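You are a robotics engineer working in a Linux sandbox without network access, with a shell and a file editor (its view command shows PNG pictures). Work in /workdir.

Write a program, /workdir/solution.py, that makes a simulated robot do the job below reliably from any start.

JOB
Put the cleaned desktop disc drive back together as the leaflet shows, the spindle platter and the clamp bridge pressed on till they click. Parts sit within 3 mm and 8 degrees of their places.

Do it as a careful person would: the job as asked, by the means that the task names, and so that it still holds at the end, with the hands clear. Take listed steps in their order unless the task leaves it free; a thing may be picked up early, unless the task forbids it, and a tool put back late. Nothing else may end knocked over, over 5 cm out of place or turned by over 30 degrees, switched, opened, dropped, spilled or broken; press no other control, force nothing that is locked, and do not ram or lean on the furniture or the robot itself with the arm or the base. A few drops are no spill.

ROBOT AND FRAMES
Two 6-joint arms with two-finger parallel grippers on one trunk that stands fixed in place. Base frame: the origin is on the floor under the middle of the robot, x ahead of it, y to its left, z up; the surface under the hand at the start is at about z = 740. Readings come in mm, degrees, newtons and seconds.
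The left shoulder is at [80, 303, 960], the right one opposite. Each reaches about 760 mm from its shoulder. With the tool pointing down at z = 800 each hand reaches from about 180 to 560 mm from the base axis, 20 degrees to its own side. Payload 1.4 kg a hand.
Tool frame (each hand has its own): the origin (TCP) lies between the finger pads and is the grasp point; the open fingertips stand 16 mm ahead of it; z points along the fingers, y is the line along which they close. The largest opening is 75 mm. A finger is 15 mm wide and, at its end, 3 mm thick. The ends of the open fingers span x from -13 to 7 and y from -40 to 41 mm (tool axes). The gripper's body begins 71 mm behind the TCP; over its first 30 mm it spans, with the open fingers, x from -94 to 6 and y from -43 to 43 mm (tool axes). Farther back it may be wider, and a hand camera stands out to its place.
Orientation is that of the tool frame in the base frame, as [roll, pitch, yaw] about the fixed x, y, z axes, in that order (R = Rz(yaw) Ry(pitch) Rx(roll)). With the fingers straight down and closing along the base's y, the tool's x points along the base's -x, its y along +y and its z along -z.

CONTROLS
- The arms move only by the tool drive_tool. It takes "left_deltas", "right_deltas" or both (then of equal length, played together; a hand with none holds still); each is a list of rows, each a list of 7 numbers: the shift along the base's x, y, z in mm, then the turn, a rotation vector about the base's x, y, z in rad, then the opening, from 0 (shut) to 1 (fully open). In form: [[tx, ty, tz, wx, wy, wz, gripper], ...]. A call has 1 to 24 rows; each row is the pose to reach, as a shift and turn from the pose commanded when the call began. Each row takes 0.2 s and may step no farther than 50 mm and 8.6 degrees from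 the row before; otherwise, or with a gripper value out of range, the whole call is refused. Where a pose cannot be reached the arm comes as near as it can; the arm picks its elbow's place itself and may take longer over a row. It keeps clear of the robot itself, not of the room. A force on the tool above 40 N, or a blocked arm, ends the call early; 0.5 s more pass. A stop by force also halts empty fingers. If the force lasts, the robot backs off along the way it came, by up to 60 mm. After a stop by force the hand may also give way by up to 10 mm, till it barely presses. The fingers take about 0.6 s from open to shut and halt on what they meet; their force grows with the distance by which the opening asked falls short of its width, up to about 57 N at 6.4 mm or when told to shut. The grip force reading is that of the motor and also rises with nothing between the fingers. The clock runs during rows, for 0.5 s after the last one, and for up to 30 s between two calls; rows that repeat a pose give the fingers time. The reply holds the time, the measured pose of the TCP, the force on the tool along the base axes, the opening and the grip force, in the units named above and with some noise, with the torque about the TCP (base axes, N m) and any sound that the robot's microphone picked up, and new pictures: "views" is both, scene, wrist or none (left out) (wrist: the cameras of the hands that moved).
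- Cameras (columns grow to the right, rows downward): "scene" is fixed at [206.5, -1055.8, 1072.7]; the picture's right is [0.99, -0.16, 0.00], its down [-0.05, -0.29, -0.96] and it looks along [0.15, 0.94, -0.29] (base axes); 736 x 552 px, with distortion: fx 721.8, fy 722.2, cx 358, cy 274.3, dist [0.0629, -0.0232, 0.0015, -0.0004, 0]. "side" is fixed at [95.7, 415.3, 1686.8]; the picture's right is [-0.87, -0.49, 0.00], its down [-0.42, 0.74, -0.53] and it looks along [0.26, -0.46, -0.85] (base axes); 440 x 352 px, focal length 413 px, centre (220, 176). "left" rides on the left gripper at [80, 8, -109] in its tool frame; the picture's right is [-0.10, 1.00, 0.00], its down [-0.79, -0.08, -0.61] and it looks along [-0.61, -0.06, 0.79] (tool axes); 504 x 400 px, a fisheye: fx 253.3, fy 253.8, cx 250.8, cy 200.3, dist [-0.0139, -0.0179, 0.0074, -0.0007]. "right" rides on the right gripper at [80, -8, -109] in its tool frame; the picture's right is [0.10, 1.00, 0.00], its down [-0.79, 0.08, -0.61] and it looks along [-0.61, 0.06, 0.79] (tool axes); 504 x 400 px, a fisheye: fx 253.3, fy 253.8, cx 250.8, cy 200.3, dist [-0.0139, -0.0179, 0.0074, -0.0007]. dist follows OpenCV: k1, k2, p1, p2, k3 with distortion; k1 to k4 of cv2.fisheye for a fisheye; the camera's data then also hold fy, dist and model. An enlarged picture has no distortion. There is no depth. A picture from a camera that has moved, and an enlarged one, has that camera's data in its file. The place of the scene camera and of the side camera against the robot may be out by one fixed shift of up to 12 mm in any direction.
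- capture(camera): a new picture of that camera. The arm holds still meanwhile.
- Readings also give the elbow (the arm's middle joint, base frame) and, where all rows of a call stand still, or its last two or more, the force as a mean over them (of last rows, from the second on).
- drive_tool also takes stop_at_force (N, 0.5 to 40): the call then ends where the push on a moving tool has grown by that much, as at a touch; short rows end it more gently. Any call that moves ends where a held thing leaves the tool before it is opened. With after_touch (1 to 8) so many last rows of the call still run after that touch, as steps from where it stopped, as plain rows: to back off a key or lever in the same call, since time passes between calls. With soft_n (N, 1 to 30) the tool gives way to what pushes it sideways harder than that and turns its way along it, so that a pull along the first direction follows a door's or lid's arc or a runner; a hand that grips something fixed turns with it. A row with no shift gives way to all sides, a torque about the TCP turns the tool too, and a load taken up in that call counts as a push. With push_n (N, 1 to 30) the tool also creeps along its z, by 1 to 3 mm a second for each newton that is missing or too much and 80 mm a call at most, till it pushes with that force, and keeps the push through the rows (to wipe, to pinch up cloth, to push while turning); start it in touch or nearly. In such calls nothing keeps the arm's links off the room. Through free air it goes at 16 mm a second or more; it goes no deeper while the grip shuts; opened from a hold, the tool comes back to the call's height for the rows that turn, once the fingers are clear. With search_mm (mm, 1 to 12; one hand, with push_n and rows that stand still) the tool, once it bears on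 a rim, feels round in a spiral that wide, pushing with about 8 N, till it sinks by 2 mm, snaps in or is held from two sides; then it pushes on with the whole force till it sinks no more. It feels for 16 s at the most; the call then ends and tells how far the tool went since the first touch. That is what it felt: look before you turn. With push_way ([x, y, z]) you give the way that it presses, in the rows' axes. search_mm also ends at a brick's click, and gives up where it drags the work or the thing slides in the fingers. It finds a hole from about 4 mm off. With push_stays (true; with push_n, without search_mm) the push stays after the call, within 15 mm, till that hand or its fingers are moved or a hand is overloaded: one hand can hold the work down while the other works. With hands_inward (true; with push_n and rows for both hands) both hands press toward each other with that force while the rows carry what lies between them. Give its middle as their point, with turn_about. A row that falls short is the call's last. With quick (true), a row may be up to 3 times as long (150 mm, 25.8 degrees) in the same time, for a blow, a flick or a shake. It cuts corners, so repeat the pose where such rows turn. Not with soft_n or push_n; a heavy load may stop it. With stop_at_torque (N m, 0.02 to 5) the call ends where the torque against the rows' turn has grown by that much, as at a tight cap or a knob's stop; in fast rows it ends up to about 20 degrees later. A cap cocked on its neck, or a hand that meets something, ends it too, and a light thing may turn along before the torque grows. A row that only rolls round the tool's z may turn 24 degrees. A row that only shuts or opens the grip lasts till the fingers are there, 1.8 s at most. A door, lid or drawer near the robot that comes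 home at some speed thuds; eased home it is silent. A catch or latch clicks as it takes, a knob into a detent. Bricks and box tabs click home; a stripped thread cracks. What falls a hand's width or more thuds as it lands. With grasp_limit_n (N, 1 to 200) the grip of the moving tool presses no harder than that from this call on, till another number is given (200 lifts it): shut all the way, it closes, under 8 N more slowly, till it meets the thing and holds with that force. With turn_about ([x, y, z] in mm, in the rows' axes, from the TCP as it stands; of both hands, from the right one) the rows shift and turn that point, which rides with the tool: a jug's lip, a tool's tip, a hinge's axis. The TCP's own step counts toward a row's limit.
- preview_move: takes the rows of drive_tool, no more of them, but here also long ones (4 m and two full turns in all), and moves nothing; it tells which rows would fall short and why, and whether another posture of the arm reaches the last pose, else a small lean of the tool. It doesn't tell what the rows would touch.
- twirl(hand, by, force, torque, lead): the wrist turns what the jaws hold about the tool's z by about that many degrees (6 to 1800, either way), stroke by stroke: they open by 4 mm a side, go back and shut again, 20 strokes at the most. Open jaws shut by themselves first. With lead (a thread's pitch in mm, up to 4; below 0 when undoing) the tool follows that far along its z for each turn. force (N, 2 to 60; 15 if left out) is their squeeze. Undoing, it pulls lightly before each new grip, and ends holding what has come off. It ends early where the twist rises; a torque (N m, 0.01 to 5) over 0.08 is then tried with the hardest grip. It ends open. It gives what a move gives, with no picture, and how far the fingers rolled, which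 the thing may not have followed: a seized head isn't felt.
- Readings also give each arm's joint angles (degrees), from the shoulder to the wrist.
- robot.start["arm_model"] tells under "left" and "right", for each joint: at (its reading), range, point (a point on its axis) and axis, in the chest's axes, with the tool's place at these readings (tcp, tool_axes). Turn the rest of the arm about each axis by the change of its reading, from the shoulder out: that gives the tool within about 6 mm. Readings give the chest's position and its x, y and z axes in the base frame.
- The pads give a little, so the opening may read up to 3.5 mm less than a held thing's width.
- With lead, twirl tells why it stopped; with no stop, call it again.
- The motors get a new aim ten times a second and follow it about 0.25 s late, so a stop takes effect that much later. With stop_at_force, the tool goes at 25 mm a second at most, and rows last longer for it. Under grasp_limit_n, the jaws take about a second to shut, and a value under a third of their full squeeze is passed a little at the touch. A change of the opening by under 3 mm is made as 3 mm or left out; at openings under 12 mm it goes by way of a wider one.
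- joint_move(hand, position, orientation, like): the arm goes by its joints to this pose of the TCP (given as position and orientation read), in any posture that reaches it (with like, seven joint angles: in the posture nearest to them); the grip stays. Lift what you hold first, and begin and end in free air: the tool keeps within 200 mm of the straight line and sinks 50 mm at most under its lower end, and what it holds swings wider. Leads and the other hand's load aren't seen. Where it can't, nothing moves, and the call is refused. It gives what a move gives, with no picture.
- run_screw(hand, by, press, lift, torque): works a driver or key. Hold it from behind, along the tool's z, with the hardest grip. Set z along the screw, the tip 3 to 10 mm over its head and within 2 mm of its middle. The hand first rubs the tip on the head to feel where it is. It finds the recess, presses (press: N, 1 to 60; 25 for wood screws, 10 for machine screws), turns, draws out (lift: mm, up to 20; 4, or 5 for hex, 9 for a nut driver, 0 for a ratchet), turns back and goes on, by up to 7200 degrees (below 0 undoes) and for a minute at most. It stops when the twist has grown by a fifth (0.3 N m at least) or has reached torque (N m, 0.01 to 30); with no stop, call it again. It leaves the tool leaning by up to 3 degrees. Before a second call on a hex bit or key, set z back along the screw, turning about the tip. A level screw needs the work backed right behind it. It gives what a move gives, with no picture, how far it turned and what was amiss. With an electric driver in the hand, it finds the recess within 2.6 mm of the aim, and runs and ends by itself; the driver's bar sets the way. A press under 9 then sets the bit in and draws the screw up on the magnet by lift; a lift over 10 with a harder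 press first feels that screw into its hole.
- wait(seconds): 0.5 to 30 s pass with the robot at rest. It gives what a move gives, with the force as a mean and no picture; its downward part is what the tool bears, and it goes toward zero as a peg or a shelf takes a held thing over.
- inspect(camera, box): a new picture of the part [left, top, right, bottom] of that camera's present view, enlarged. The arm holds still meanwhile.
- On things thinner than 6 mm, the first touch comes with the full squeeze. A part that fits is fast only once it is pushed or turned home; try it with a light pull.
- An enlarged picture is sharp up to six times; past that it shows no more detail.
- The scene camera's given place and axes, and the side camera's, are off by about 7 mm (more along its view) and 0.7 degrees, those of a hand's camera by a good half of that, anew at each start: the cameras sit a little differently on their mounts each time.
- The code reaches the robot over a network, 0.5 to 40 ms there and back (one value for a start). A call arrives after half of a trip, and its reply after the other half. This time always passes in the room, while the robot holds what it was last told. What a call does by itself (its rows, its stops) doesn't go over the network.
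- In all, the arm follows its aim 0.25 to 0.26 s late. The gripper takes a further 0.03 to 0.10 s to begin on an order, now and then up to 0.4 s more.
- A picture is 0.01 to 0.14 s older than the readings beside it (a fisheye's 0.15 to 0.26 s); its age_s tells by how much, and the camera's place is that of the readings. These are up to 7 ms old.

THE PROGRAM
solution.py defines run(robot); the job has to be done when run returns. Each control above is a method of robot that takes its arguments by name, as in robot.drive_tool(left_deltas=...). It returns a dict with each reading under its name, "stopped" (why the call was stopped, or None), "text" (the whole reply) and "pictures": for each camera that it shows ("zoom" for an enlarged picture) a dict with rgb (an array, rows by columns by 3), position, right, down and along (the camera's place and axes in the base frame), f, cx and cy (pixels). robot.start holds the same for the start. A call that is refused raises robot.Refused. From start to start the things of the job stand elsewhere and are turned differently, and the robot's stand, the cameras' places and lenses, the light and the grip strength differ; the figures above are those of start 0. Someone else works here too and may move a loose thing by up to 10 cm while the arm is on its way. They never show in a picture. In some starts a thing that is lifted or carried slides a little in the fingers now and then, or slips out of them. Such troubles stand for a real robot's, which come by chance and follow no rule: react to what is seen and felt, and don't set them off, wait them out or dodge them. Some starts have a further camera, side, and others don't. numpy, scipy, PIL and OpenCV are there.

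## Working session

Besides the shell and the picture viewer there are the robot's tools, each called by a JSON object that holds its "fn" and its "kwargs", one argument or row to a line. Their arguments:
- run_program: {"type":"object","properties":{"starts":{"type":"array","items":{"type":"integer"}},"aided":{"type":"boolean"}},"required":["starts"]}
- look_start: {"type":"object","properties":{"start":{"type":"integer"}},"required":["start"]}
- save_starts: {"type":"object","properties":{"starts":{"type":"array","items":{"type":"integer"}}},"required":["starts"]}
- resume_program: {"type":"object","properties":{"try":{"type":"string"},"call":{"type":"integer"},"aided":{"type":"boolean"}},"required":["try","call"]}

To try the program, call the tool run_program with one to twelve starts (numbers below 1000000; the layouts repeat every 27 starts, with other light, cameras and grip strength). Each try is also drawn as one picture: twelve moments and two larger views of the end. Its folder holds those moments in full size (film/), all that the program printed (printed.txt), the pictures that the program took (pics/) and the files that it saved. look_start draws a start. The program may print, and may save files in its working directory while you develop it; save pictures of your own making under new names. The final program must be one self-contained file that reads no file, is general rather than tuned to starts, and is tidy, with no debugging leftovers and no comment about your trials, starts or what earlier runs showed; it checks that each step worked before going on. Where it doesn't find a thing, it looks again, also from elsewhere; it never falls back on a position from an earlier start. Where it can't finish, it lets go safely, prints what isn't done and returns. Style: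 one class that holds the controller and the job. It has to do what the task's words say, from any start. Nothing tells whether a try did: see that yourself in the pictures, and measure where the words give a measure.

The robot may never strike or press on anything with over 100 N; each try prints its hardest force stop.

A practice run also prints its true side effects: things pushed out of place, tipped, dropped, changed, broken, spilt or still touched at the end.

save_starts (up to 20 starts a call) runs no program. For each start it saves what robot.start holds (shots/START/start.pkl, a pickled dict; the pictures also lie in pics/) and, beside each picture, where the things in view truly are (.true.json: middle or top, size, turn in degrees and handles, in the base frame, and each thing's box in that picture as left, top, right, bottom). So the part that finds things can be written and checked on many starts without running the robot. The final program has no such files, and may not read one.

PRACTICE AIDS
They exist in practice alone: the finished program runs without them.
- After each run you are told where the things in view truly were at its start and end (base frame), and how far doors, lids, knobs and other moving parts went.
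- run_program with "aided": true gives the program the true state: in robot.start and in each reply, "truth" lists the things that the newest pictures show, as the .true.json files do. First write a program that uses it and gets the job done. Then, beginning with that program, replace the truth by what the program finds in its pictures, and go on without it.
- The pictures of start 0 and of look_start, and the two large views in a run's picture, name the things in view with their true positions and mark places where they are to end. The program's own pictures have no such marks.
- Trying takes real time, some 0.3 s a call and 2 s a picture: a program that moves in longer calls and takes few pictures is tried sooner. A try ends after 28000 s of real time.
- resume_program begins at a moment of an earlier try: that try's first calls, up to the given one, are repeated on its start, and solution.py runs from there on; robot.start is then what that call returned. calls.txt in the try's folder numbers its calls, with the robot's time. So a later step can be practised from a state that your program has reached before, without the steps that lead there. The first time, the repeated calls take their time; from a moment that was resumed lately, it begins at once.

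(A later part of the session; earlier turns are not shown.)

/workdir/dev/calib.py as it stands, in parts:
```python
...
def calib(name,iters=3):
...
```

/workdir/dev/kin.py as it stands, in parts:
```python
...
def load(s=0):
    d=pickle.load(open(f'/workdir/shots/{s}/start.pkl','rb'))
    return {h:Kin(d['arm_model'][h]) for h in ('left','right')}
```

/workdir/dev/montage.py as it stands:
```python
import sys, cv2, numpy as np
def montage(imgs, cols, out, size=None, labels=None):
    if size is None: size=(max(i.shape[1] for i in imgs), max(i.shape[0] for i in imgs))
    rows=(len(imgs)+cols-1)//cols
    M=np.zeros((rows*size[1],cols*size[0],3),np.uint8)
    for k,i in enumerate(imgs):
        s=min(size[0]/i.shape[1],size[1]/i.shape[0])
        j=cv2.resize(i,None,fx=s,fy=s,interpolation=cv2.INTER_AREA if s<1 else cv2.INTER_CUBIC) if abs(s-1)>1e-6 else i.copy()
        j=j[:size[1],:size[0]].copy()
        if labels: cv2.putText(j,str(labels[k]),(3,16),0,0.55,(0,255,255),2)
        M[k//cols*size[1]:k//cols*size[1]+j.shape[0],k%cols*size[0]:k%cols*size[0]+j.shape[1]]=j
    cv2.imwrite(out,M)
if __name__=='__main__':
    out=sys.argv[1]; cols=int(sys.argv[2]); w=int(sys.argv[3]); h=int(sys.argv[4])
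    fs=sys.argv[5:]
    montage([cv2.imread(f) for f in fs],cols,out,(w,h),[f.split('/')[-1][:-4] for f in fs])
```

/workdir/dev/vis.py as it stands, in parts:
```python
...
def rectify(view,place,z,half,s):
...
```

{"fn": "run_program", "kwargs": {
  "starts": [6],
  "aided": true
}}

```text
start 6: the program ran to its end; ended at 159 s after 166 calls; force stops 0; side effects: none; picture: runs/008_start6/film.png
truly, at the start (base frame, mm): drive chassis middle [482.0, -40.0, 762.0], turned -97.0 degrees; controller board middle [553.0, -331.0, 753.0], turned -88.0 degrees; rubber damper middle [653.0, -182.0, 744.0], turned 145.0 degrees; rubber damper middle [686.0, -234.0, 744.0], turned 166.0 degrees; rubber damper middle [412.0, -215.0, 744.0], turned -22.0 degrees; rubber damper middle [769.0, -236.0, 744.0], turned 58.0 degrees; motor deck middle [468.0, -479.0, 748.0], turned -162.0 degrees; laser pickup middle [335.0, -180.0, 745.0], turned 90.0 degrees; large gear middle [672.0, -8.0, 747.0], turned -4.0 degrees; small gear middle [502.0, -184.0, 747.0], turned 26.0 degrees; medium gear middle [379.0, -319.0, 747.0], turned 93.0 degrees; disc loader middle [571.0, 147.0, 756.0], turned -72.0 degrees; clamp disc middle [343.0, -51.0, 746.0], turned 124.0 degrees; spindle platter middle [687.0, -417.0, 745.0], turned -99.0 degrees; clamp bridge middle [664.0, 284.0, 753.0], turned -3.0 degrees; antistatic pad middle [553.0, -331.0, 744.0], turned -88.0 degrees
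truly, at the end (base frame, mm): drive chassis middle [482.0, -40.0, 762.0], turned -97.0 degrees; controller board middle [553.0, -331.0, 753.0], turned -88.0 degrees; rubber damper middle [653.0, -182.0, 744.0], turned 145.0 degrees; rubber damper middle [686.0, -234.0, 744.0], turned 166.0 degrees; rubber damper middle [412.0, -215.0, 744.0], turned -22.0 degrees; rubber damper middle [769.0, -236.0, 744.0], turned 58.0 degrees; motor deck middle [468.0, -479.0, 748.0], turned -162.0 degrees; laser pickup middle [335.0, -180.0, 745.0], turned 90.0 degrees; large gear middle [672.0, -8.0, 747.0], turned -4.0 degrees; small gear middle [502.0, -184.0, 747.0], turned 26.0 degrees; medium gear middle [379.0, -319.0, 747.0], turned 93.0 degrees; disc loader middle [571.0, 147.0, 756.0], turned -72.0 degrees; clamp disc middle [343.0, -51.0, 746.0], turned 124.0 degrees; spindle platter middle [687.0, -417.0, 745.0], turned -99.0 degrees; clamp bridge middle [664.0, 284.0, 753.0], turned -3.0 degrees; antistatic pad middle [553.0, -331.0, 744.0], turned -88.0 degrees
[9.49, 4.56, 0.0, 103.98, 71.57, 89.68, 9.52]
right 1 74.9 0.1
right 0.55 41.0 0.0
right 0.17 12.9 0.2
right 0 0.0 43.2
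left 1 74.9 0.0
left 0.55 41.0 0.0
left 0.17 12.9 0.1
left 0 0.0 43.6
```

```bash
cd /workdir
python3 - <<'E'
import pickle,sys,numpy as np
sys.path.insert(0,'dev')
from montage import montage
V=pickle.load(open('runs/008_start6/hand.pkl','rb'))
g=lambda im:(255*(im[...,::-1]/255.)**.55).astype(np.uint8)
sel=[0,2,4,5,7,8,13,16,17,18,19,21]
montage([g(V[i]['pic']['rgb']) for i in sel],4,'view/a.png',(500,500),sel)
E
```

```text
(no output)
```

View /workdir/view/a.png

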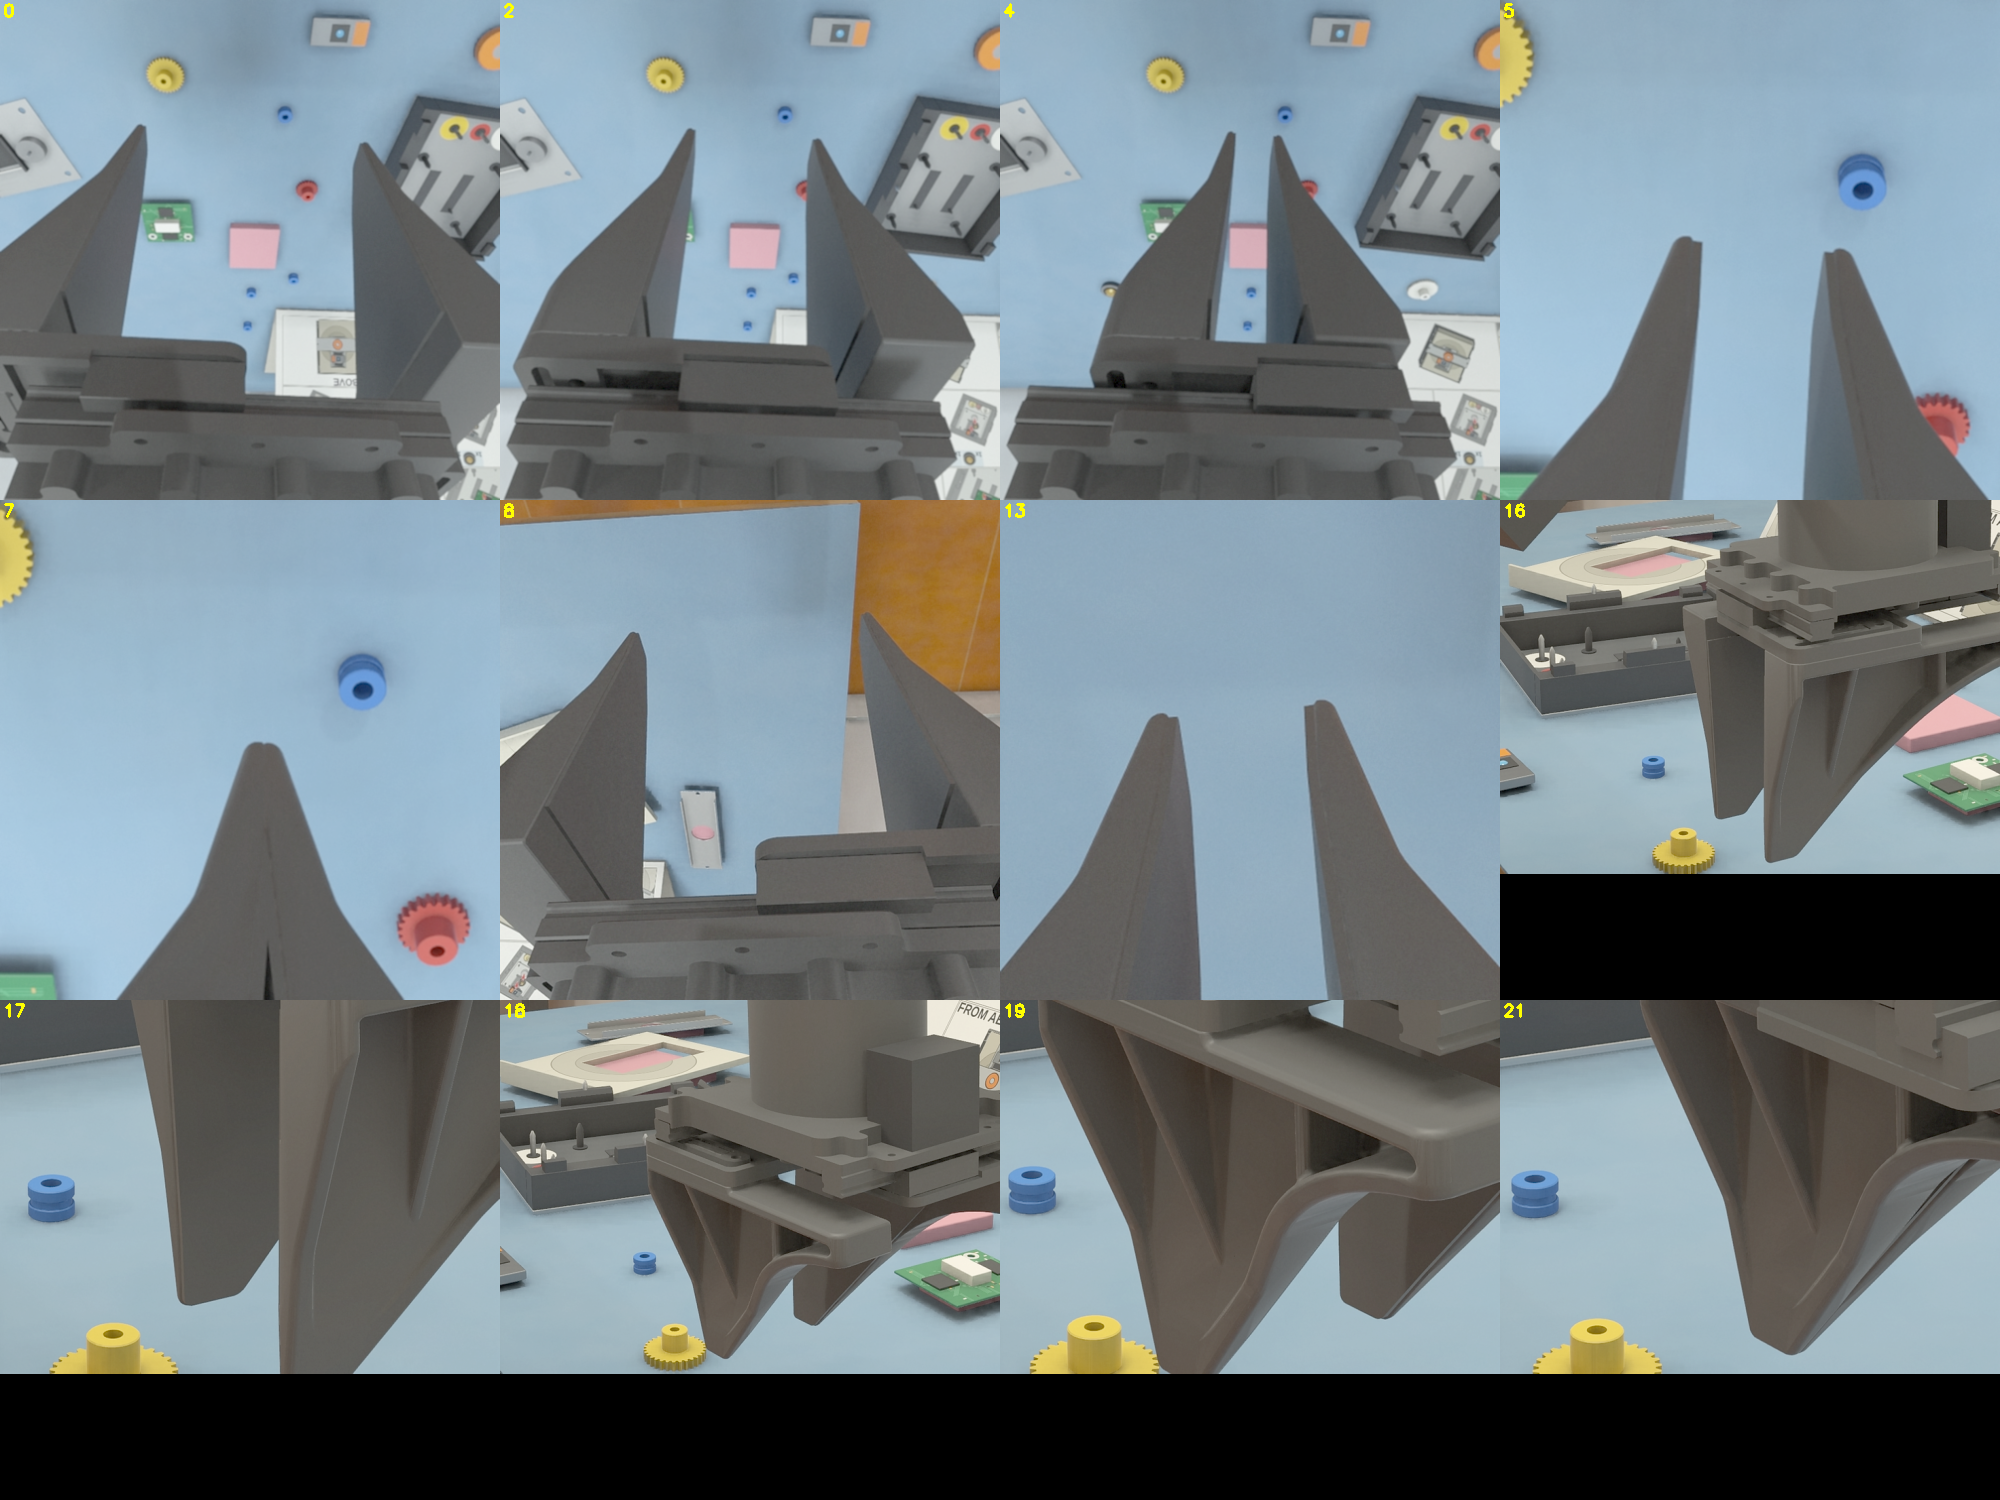

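```bash
cd /workdir; ls; ls src dev runs; wc -l src/* dev/*.py
```

```text
dev
pics
runs
shots
solution.py
src
start0
view
dev:
base.py
calib.py
camerr.py
kin.py
models0.py
montage.py
params.json
pmodels.py
t1.py
t2.py
tri.py
truth.py
vis.py

runs:
002_start1
004_start4
005_start0
006_start16
006_start26
007_start0
007_start15
007_start17
007_start23
007_start9
008_start6

src:
a_geom.py
c_fit.py
  198 src/a_geom.py
  166 src/c_fit.py
   46 dev/base.py
   40 dev/calib.py
   28 dev/camerr.py
   32 dev/kin.py
    9 dev/models0.py
   16 dev/montage.py
   65 dev/pmodels.py
   11 dev/t1.py
   14 dev/t2.py
   41 dev/tri.py
    7 dev/truth.py
   32 dev/vis.py
  705 total
```

```bash
cd /workdir; cat src/a_geom.py src/c_fit.py
```

```text
from types import SimpleNamespace as Record

import cv2
import numpy as np
from scipy import ndimage
from scipy.spatial.transform import Rotation


# ---------------------------------------------------------------- rigid poses

def rotation(vector):
    return cv2.Rodrigues(np.asarray(vector, float))[0]


def rotation_vector(matrix):
    if np.trace(matrix) > 2.999:
        skew = matrix - matrix.T
        return np.array([skew[2, 1], skew[0, 2], skew[1, 0]]) / 2
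    return Rotation.from_matrix(matrix).as_rotvec()


def pose(position=(0, 0, 0), axes=None, yaw=0.0):
    """4x4 pose from a position and either its axes or a yaw in degrees."""
    matrix = np.eye(4)
    matrix[:3, :3] = rotation([0, 0, np.radians(yaw)]) if axes is None else axes
    matrix[:3, 3] = position
    return matrix


def inverse(matrix):
    return pose(-matrix[:3, :3].T @ matrix[:3, 3], matrix[:3, :3].T)


def apply(matrix, points):
    return np.asarray(points, float) @ matrix[:3, :3].T + matrix[:3, 3]


def nudged(matrix, step):
    """The pose shifted and turned by a 6-vector given in its own axes."""
    return matrix @ pose(step[:3], rotation(step[3:]))


def step_between(first, second):
    relative = inverse(first) @ second
    return np.r_[relative[:3, 3], rotation_vector(relative[:3, :3])]


def shifted(matrix, shift):
    return pose(matrix[:3, 3] + shift, matrix[:3, :3])


def yaw_of(matrix):
    return np.degrees(np.arctan2(matrix[1, 0], matrix[0, 0]))


def tilt_of(matrix):
    return np.degrees(np.arccos(np.clip(matrix[2, 2], -1, 1)))


def unit(vectors):
    return vectors / (np.linalg.norm(vectors, axis=-1, keepdims=True) + 1e-12)


def spread(shift, turn):
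    """Pose covariance from standard deviations in mm and degrees."""
    return np.diag(np.r_[np.ones(3) * shift, np.ones(3) * np.radians(turn)] ** 2)


# ---------------------------------------------------------------- solid models

BLOCK_EDGES = np.array([(0, 1), (1, 2), (2, 3), (3, 0), (4, 5), (5, 6), (6, 7), (7, 4),
                        (0, 4), (1, 5), (2, 6), (3, 7)])
BLOCK_FACES = np.array([(0, 3, 2), (4, 5, 6), (0, 1, 5), (1, 2, 6), (2, 3, 7), (3, 0, 4)])


def block(x, y, z, colour, top_x=None, top_y=None, frame=np.eye(4), edges=True):
    """A box, tapered where its top face has a span of its own."""
    def face(xs, ys, height):
        (x0, x1), (y0, y1) = sorted(xs), sorted(ys)
        return [(x0, y0, height), (x1, y0, height), (x1, y1, height), (x0, y1, height)]
    corners = face(x, y, z[0]) + face(top_x or x, top_y or y, z[1])
    return Record(corners=apply(frame, corners), colour=colour, edges=edges)


def cone(centre, z, radius, colour, top=None, edges=True):
    """An upright cylinder, or a cone where its top has a radius of its own."""
    shape = (*centre, *z, radius, radius if top is None else top)
    return Record(shape=shape, colour=colour, edges=edges)


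def disc(centre, z, radius, colour):
    """A painted circle or the mouth of a hole."""
    return cone(centre, (z - 0.02, z + 0.02), radius, colour)


def model(*solids):
    blocks = [s for s in solids if hasattr(s, 'corners')]
    cones = [s for s in solids if hasattr(s, 'shape')]
    corners = np.array([s.corners for s in blocks]).reshape(-1, 8, 3)
    a, b, c = (corners[:, BLOCK_FACES[:, i]] for i in range(3))
    normals = unit(np.cross(b - a, c - b))
    shapes = np.array([s.shape for s in cones], float).reshape(-1, 6)
    points = [corners.reshape(-1, 3)]
    for x, y, z0, z1, r0, r1 in shapes:
        points.append([(x + r * np.cos(t), y + r * np.sin(t), z)
                       for z, r in ((z0, r0), (z1, r1)) for t in np.arange(12) * np.pi / 6])
    points = np.vstack(points)
    low, high = points.min(0), points.max(0)
    return Record(
        normals=normals, offsets=(normals * a).sum(-1), shapes=shapes, points=points,
        colours=np.array([s.colour for s in blocks + cones], float),
        segments=corners[[s.edges for s in blocks]][:, BLOCK_EDGES].reshape(-1, 2, 3),
        outlined=shapes[[s.edges for s in cones]], low=low, high=high, centre=(low + high) / 2,
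        radius=np.linalg.norm(points - (low + high) / 2, axis=1).max())


def cast_on_model(body, origin, rays):
    """Distance, solid and surface normal where unit rays first meet a model."""
    index = np.arange(len(rays))
    distances, normals = [], []
    with np.errstate(divide='ignore', invalid='ignore'):
        if len(body.normals):
            slope = (body.normals.reshape(-1, 3) @ rays.T).reshape(-1, 6, len(rays))
            reach = (body.offsets - body.normals @ origin)[:, :, None] / slope
            entry = np.where(slope < 0, reach, -np.inf)
            enter, leave = entry.max(1), np.where(slope >= 0, reach, np.inf).min(1)
            distances.append(np.where((enter < leave) & (enter > 0), enter, np.inf))
        if len(body.shapes):
            x, y, z0, z1, r0, r1 = body.shapes.T[:, :, None]
            taper = (r1 - r0) / (z1 - z0)
            ox, oy, radius = origin[0] - x, origin[1] - y, r0 + taper * (origin[2] - z0)
            a = rays[:, 0] ** 2 + rays[:, 1] ** 2 - (taper * rays[:, 2]) ** 2
            b = ox * rays[:, 0] + oy * rays[:, 1] - radius * taper * rays[:, 2]
            c = ox ** 2 + oy ** 2 - radius ** 2
            ta, tb = (z0 - origin[2]) / rays[:, 2], (z1 - origin[2]) / rays[:, 2]
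            near, far = np.minimum(ta, tb), np.maximum(ta, tb)
            on_cap = (a * near + 2 * b) * near + c <= 0
            side = (-b - np.sqrt(b * b - a * c)) / a
            hit = np.where(on_cap, near, np.where((side > near) & (side < far), side, np.inf))
            distances.append(np.where(hit > 0, hit, np.inf))
    distances = np.vstack(distances)
    solid = distances.argmin(0)
    distance = distances[solid, index]
    normals = np.zeros((len(rays), 3))
    on_block = (solid < len(body.normals)) & np.isfinite(distance)
    if on_block.any():
        k = solid[on_block]
        normals[on_block] = body.normals[k, entry[k, :, index[on_block]].argmax(1)]
    on_cone = (solid >= len(body.normals)) & np.isfinite(distance)
    if on_cone.any():
        k = solid[on_cone] - len(body.normals)
        outward = unit((origin + rays[on_cone] * distance[on_cone, None])[:, :2] - body.shapes[k, :2])
        normals[on_cone] = np.where(on_cap[k, index[on_cone], None],
                                    -np.sign(rays[on_cone, 2:]) * [0, 0, 1],
                                    unit(np.c_[outward, -taper[k, 0]]))
    return distance, solid, normals


def cast(scene, rays):
    """Distance, log colour and owner seen along rays; scene = [(model, pose in the camera)]."""
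    distance = np.full(len(rays), np.inf)
    colour = np.tile(np.array(TABLE_BLUE, float), (len(rays), 1))
    owner = np.full(len(rays), -1)
    for number, (body, place) in enumerate(scene):
        centre = apply(place, body.centre)
        near = np.flatnonzero(centre @ centre - (rays @ centre) ** 2 < (body.radius + 1) ** 2)
        if len(near):
            found, solid, normals = cast_on_model(body, inverse(place)[:3, 3], rays[near] @ place[:3, :3])
            front = found < distance[near]
            shade = 0.6 + 0.4 * np.abs(normals[front, 2:])
            distance[near[front]] = found[front]
            colour[near[front]] = body.colours[solid[front]] * shade
            owner[near[front]] = number
    return distance, np.log(colour + DARK_LEVEL), owner


def outline(body, eye, spacing):
    """Points and tangents on every edge and silhouette line of a model seen from eye."""
    segments, points, tangents = [body.segments], [], []
    for x, y, z0, z1, r0, r1 in body.outlined:
        for z, r in ((z1, r1), (z0, r0))[:1 + (z1 - z0 > 0.1)]:
            count = int(max(2 * np.pi * r / spacing, 4 * r ** 0.5))
            angle = (np.arange(count) + 0.5) * 2 * np.pi / max(count, 1)
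            points.append(np.c_[x + r * np.cos(angle), y + r * np.sin(angle), np.full(count, z)])
            tangents.append(np.c_[-np.sin(angle), np.cos(angle), np.zeros(count)])
        ratio = (r0 + (r1 - r0) / (z1 - z0) * (eye[2] - z0)) / (np.hypot(eye[0] - x, eye[1] - y) + 1e-9)
        if z1 - z0 > 0.5 and abs(ratio) < 1:
            for angle in np.arctan2(eye[1] - y, eye[0] - x) + np.arccos(ratio) * np.array([-1, 1]):
                segments.append([[(x + r * np.cos(angle), y + r * np.sin(angle), z)
                                  for z, r in ((z0, r0), (z1, r1))]])
    segments = np.vstack(segments)
    run = segments[:, 1] - segments[:, 0]
    counts = np.floor(np.linalg.norm(run, axis=1) / spacing + 0.63).astype(int)
    which = np.repeat(np.arange(len(run)), counts)
    along = (np.arange(len(which)) - np.repeat(np.cumsum(counts) - counts, counts) + 0.5) / counts[which]
    points.append(segments[which, 0] + run[which] * along[:, None])
    tangents.append(unit(run[which]))
    return np.vstack(points), np.vstack(tangents)


# ---------------------------------------------------------------- fitting models to pictures

COLOUR_METRIC = 2.5 * np.eye(3) - 2.0 / 3


def view_of(picture):
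    """An enlarged picture, which has no distortion, made ready for fitting."""
    image = picture['rgb'].astype(np.float32)
    return Record(image=image, smooth=cv2.GaussianBlur(image, (0, 0), 0.7), f=picture['f'],
                  centre=np.array([picture['cx'], picture['cy']]) - PIXEL_CENTRE,
                  size=np.array(image.shape[1::-1]), slopes={})


def project(view, points):
    return view.f * points[..., :2] / np.maximum(points[..., 2:], 1) + view.centre


def rays_through(view, pixels):
    return unit(np.c_[(pixels - view.centre) / view.f, np.ones(len(pixels))])


def pixel_normals(view, place, points, tangents):
    pixels = project(view, apply(place, points))
    along = unit(project(view, apply(place, points + 0.1 * tangents)) - pixels)
    return pixels, np.c_[-along[:, 1], along[:, 0]]


def expected_edges(view, body, place, others, blur=1.0, gap=7.0, margin=0):
    """The edges of a model that should show, with the colour step across each."""
    scale = np.linalg.norm(apply(place, body.centre)) / view.f
    points, tangents = outline(body, inverse(place)[:3, 3], gap * scale)
    pixels, normals = pixel_normals(view, place, points, tangents)
    seen = apply(place, points)
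    index = np.flatnonzero(np.all((pixels > 3 - margin) & (pixels < view.size - 4 + margin), 1) & (seen[:, 2] > 20))
    pixels, normals, depth = pixels[index], normals[index], np.linalg.norm(seen[index], axis=1)
    sides = np.vstack([pixels + blur * normals, pixels - blur * normals])
    distance, colour, owner = cast([(body, place)] + others, rays_through(view, sides))
    distance, owner = distance.reshape(2, -1) - depth, owner.reshape(2, -1)
    step = colour[:len(index)] - colour[len(index):]
    slack = 0.25 + 3.5 * blur * depth / view.f
    shown = (((np.abs(distance) < slack) & (owner == 0)).any(0) & (distance.max(0) > -0.5 * slack)
             & (distance.min(0) > -2 * slack))
    contrast = np.linalg.norm(step @ COLOUR_METRIC, axis=1)
    keep = np.flatnonzero(shown & (contrast > 0.03))
    return Record(index=index[keep], points=points[index[keep]], tangents=tangents[index[keep]],
                  pixels=pixels[keep], normals=normals[keep], step=step[keep],
                  weight=np.clip(contrast[keep] / 0.5, 0.2, 1), spacing=gap * scale)


def slopes_at(view, level):
    """Slopes of the log colour in a picture shrunk level times, padded with zeros."""
    if level not in view.slopes:
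        small = cv2.resize(view.image, None, fx=1 / level, fy=1 / level, interpolation=cv2.INTER_AREA)
        small = np.log(cv2.GaussianBlur(small, (0, 0), 0.9) + DARK_LEVEL) @ COLOUR_METRIC.astype(np.float32)
        dy, dx = np.gradient(small, axis=(0, 1))
        view.slopes[level] = np.pad(np.concatenate([dx, dy], 2), ((1, 1), (1, 1), (0, 0)))
    return view.slopes[level]


def best_shift(view, edges, reach, level):
    """Score and pixel shift at which the expected edges agree best with the picture."""
    slopes = slopes_at(view, level)
    wanted = unit(edges.step @ COLOUR_METRIC)
    wanted = np.c_[wanted * edges.normals[:, :1], wanted * edges.normals[:, 1:]].astype(np.float32)
    steps = np.arange(-int(reach / level) - 1, int(reach / level) + 2)
    cells = np.rint((edges.pixels + 0.5) / level + 0.5).astype(int)
    columns = np.clip(cells[:, 0, None] + steps, 0, slopes.shape[1] - 1)
    rows = np.clip(cells[:, 1, None] + steps, 0, slopes.shape[0] - 1)
    patches = slopes.reshape(-1, 6)[rows[:, :, None] * slopes.shape[1] + columns[:, None, :]]
    agree = (patches.reshape(len(cells), -1, 6) @ wanted[:, :, None])[..., 0]
    score = edges.weight @ np.clip(agree / 0.1, -0.5, 1) / (edges.weight.sum() + 3)
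    row, column = divmod(int(score.argmax()), len(steps))
    return score.max(), level * np.array([steps[column], steps[row]], float)


def edge_candidates(view, edges, pixels, normals, reach):
    """Offsets and merits of the edges that the picture shows along each normal."""
    offsets = np.arange(-reach - 2.0, reach + 2.1, 0.5)
    along = np.c_[normals[:, 1], -normals[:, 0]]
    profile = 0
    for aside in (-1.2, 0, 1.2):
        grid = ((pixels + aside * along)[:, None] + offsets[:, None] * normals[:, None]).astype(np.float32)
        profile = profile + cv2.remap(view.smooth, grid, None, cv2.INTER_CUBIC, borderMode=cv2.BORDER_REPLICATE) / 3
    strength = np.linalg.norm(profile[:, 2:] - profile[:, :-2], axis=2)
    before, middle, after = strength[:, 2:-4], strength[:, 3:-3], strength[:, 4:-2]
    step = (np.log(np.maximum(profile[:, 7:-1], 0) + DARK_LEVEL)
            - np.log(np.maximum(profile[:, 1:-7], 0) + DARK_LEVEL)) @ COLOUR_METRIC
    size = np.linalg.norm(step, axis=2)
    likeness = (unit(step) * unit(edges.step @ COLOUR_METRIC)[:, None]).sum(2)
    trust = edges.weight[:, None] ** 2
    merit = size ** 2 / (size ** 2 + 0.12 ** 2) * (trust * np.clip(0.45 + 0.7 * likeness, 0, 1) + (1 - trust) * 0.8)
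    merit *= (middle >= before) & (middle > after) & (middle > 1.5)
    vertex = 0.25 * (before - after) / np.minimum(before - 2 * middle + after, -1e-6)
    return offsets[4:-4] + np.clip(vertex, -0.5, 0.5), merit


def pixel_jacobian(view, place, points, normals):
    """How far a small step of the pose moves each point along its picture normal."""
    seen = apply(place, points)
    pull = np.c_[normals, -(normals * seen[:, :2]).sum(1) / seen[:, 2]] * (view.f / seen[:, 2:])
    pull = pull @ place[:3, :3]
    return np.c_[pull, np.cross(points, pull)]


def refine(view, body, place, prior, covariance, others, reach):
    """Pull a pose onto the picture's edges; gives the pose, its information and the match."""
    stiffness = np.linalg.inv(covariance)
    for reach in [r for r in (reach, reach / 2) if r > 3.5] + [3, 2]:
        edges = expected_edges(view, body, place, others, blur=max(1.0, reach / 5))
        if len(edges.points) < 8:
            return None
        pixels, normals = edges.pixels, edges.normals
        offsets, merit = edge_candidates(view, edges, pixels, normals, reach)
        rows = np.arange(len(pixels))
        scale = view.f / np.linalg.norm(apply(place, body.centre))
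        share = edges.weight * min(1.0, 60 / edges.weight.sum())
        for width in reach * np.array([0.6, 0.45, 0.35, 0.3]):
            moved = ((project(view, apply(place, edges.points)) - pixels) * normals).sum(1)
            miss = offsets - moved[:, None]
            belief = merit * np.exp(-0.5 * (miss / width) ** 2)
            chosen = belief.argmax(1)
            miss, belief = miss[rows, chosen], belief[rows, chosen]
            weight = share * belief / (belief + 0.25) / (0.3 ** 2 + (0.07 * scale) ** 2 + (0.4 * width) ** 2)
            jacobian = pixel_jacobian(view, place, edges.points, normals)
            information = jacobian.T @ (jacobian * weight[:, None])
            pull = jacobian.T @ (weight * miss)
            step = np.linalg.solve(information + stiffness, pull + stiffness @ step_between(place, prior))
            place = nudged(place, step)
    found = merit[rows, chosen] * np.exp(-0.5 * (miss / (0.9 + 0.08 * scale)) ** 2)
    return Record(place=place, information=information, pull=pull - information @ step, edges=edges,
                  match=edges.weight @ np.minimum(found / 0.6, 1) / edges.weight.sum(),
                  support=edges.weight.sum(), miss=miss, weight=weight, normals=normals)


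def fit(view, body, prior, covariance, others=(), yaws=(0,)):
    """Find a model near a prior pose in the camera's frame, trying it at the given extra yaws."""
    others = list(others)
    centre = apply(prior, body.centre)
    if centre[2] < 30:
        return None
    scale = view.f / centre[2]
    moves = np.vstack([pixel_jacobian(view, prior, body.centre[None], np.array([axis])) for axis in np.eye(2)])
    reach = 3 * np.sqrt(np.linalg.eigvalsh(moves @ covariance @ moves.T)[-1])
    level = int(np.clip(min(reach / 12, body.radius * scale / 14), 1, 8))
    reach = min(reach, 26 * level)
    swing = 2 * body.radius * scale * np.sqrt(np.linalg.eigvalsh(covariance[3:, 3:])[-1])
    starts = []
    for yaw in yaws:
        place = prior @ pose(yaw=yaw)
        if reach < 4 and len(yaws) == 1:
            starts.append((0, place, place))
            continue
        edges = expected_edges(view, body, place, others, blur=1.2 * level,
                               gap=max(5.0, body.radius * scale / 9), margin=reach / 2)
        if len(edges.points) >= 8:
            score, shift = best_shift(view, edges, reach, level)
            gain = covariance @ moves.T @ np.linalg.inv(moves @ covariance @ moves.T + 0.01 * np.eye(2))
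            starts.append((score, nudged(prior, gain @ shift) @ pose(yaw=yaw), place))
    starts.sort(key=lambda start: -start[0])
    turn = [np.kron(np.eye(2), (inverse(prior) @ place)[:3, :3]) for _, _, place in starts[:3]]
    fits = [refine(view, body, start, place, axes.T @ covariance @ axes, others,
                   np.clip(max(2.0 * level, min(swing, 10), min(reach, 4)), 3, 14))
            for (score, start, place), axes in zip(starts, turn) if score >= 0.8 * starts[0][0]]
    return max((f for f in fits if f), key=lambda f: f.match, default=None)
```

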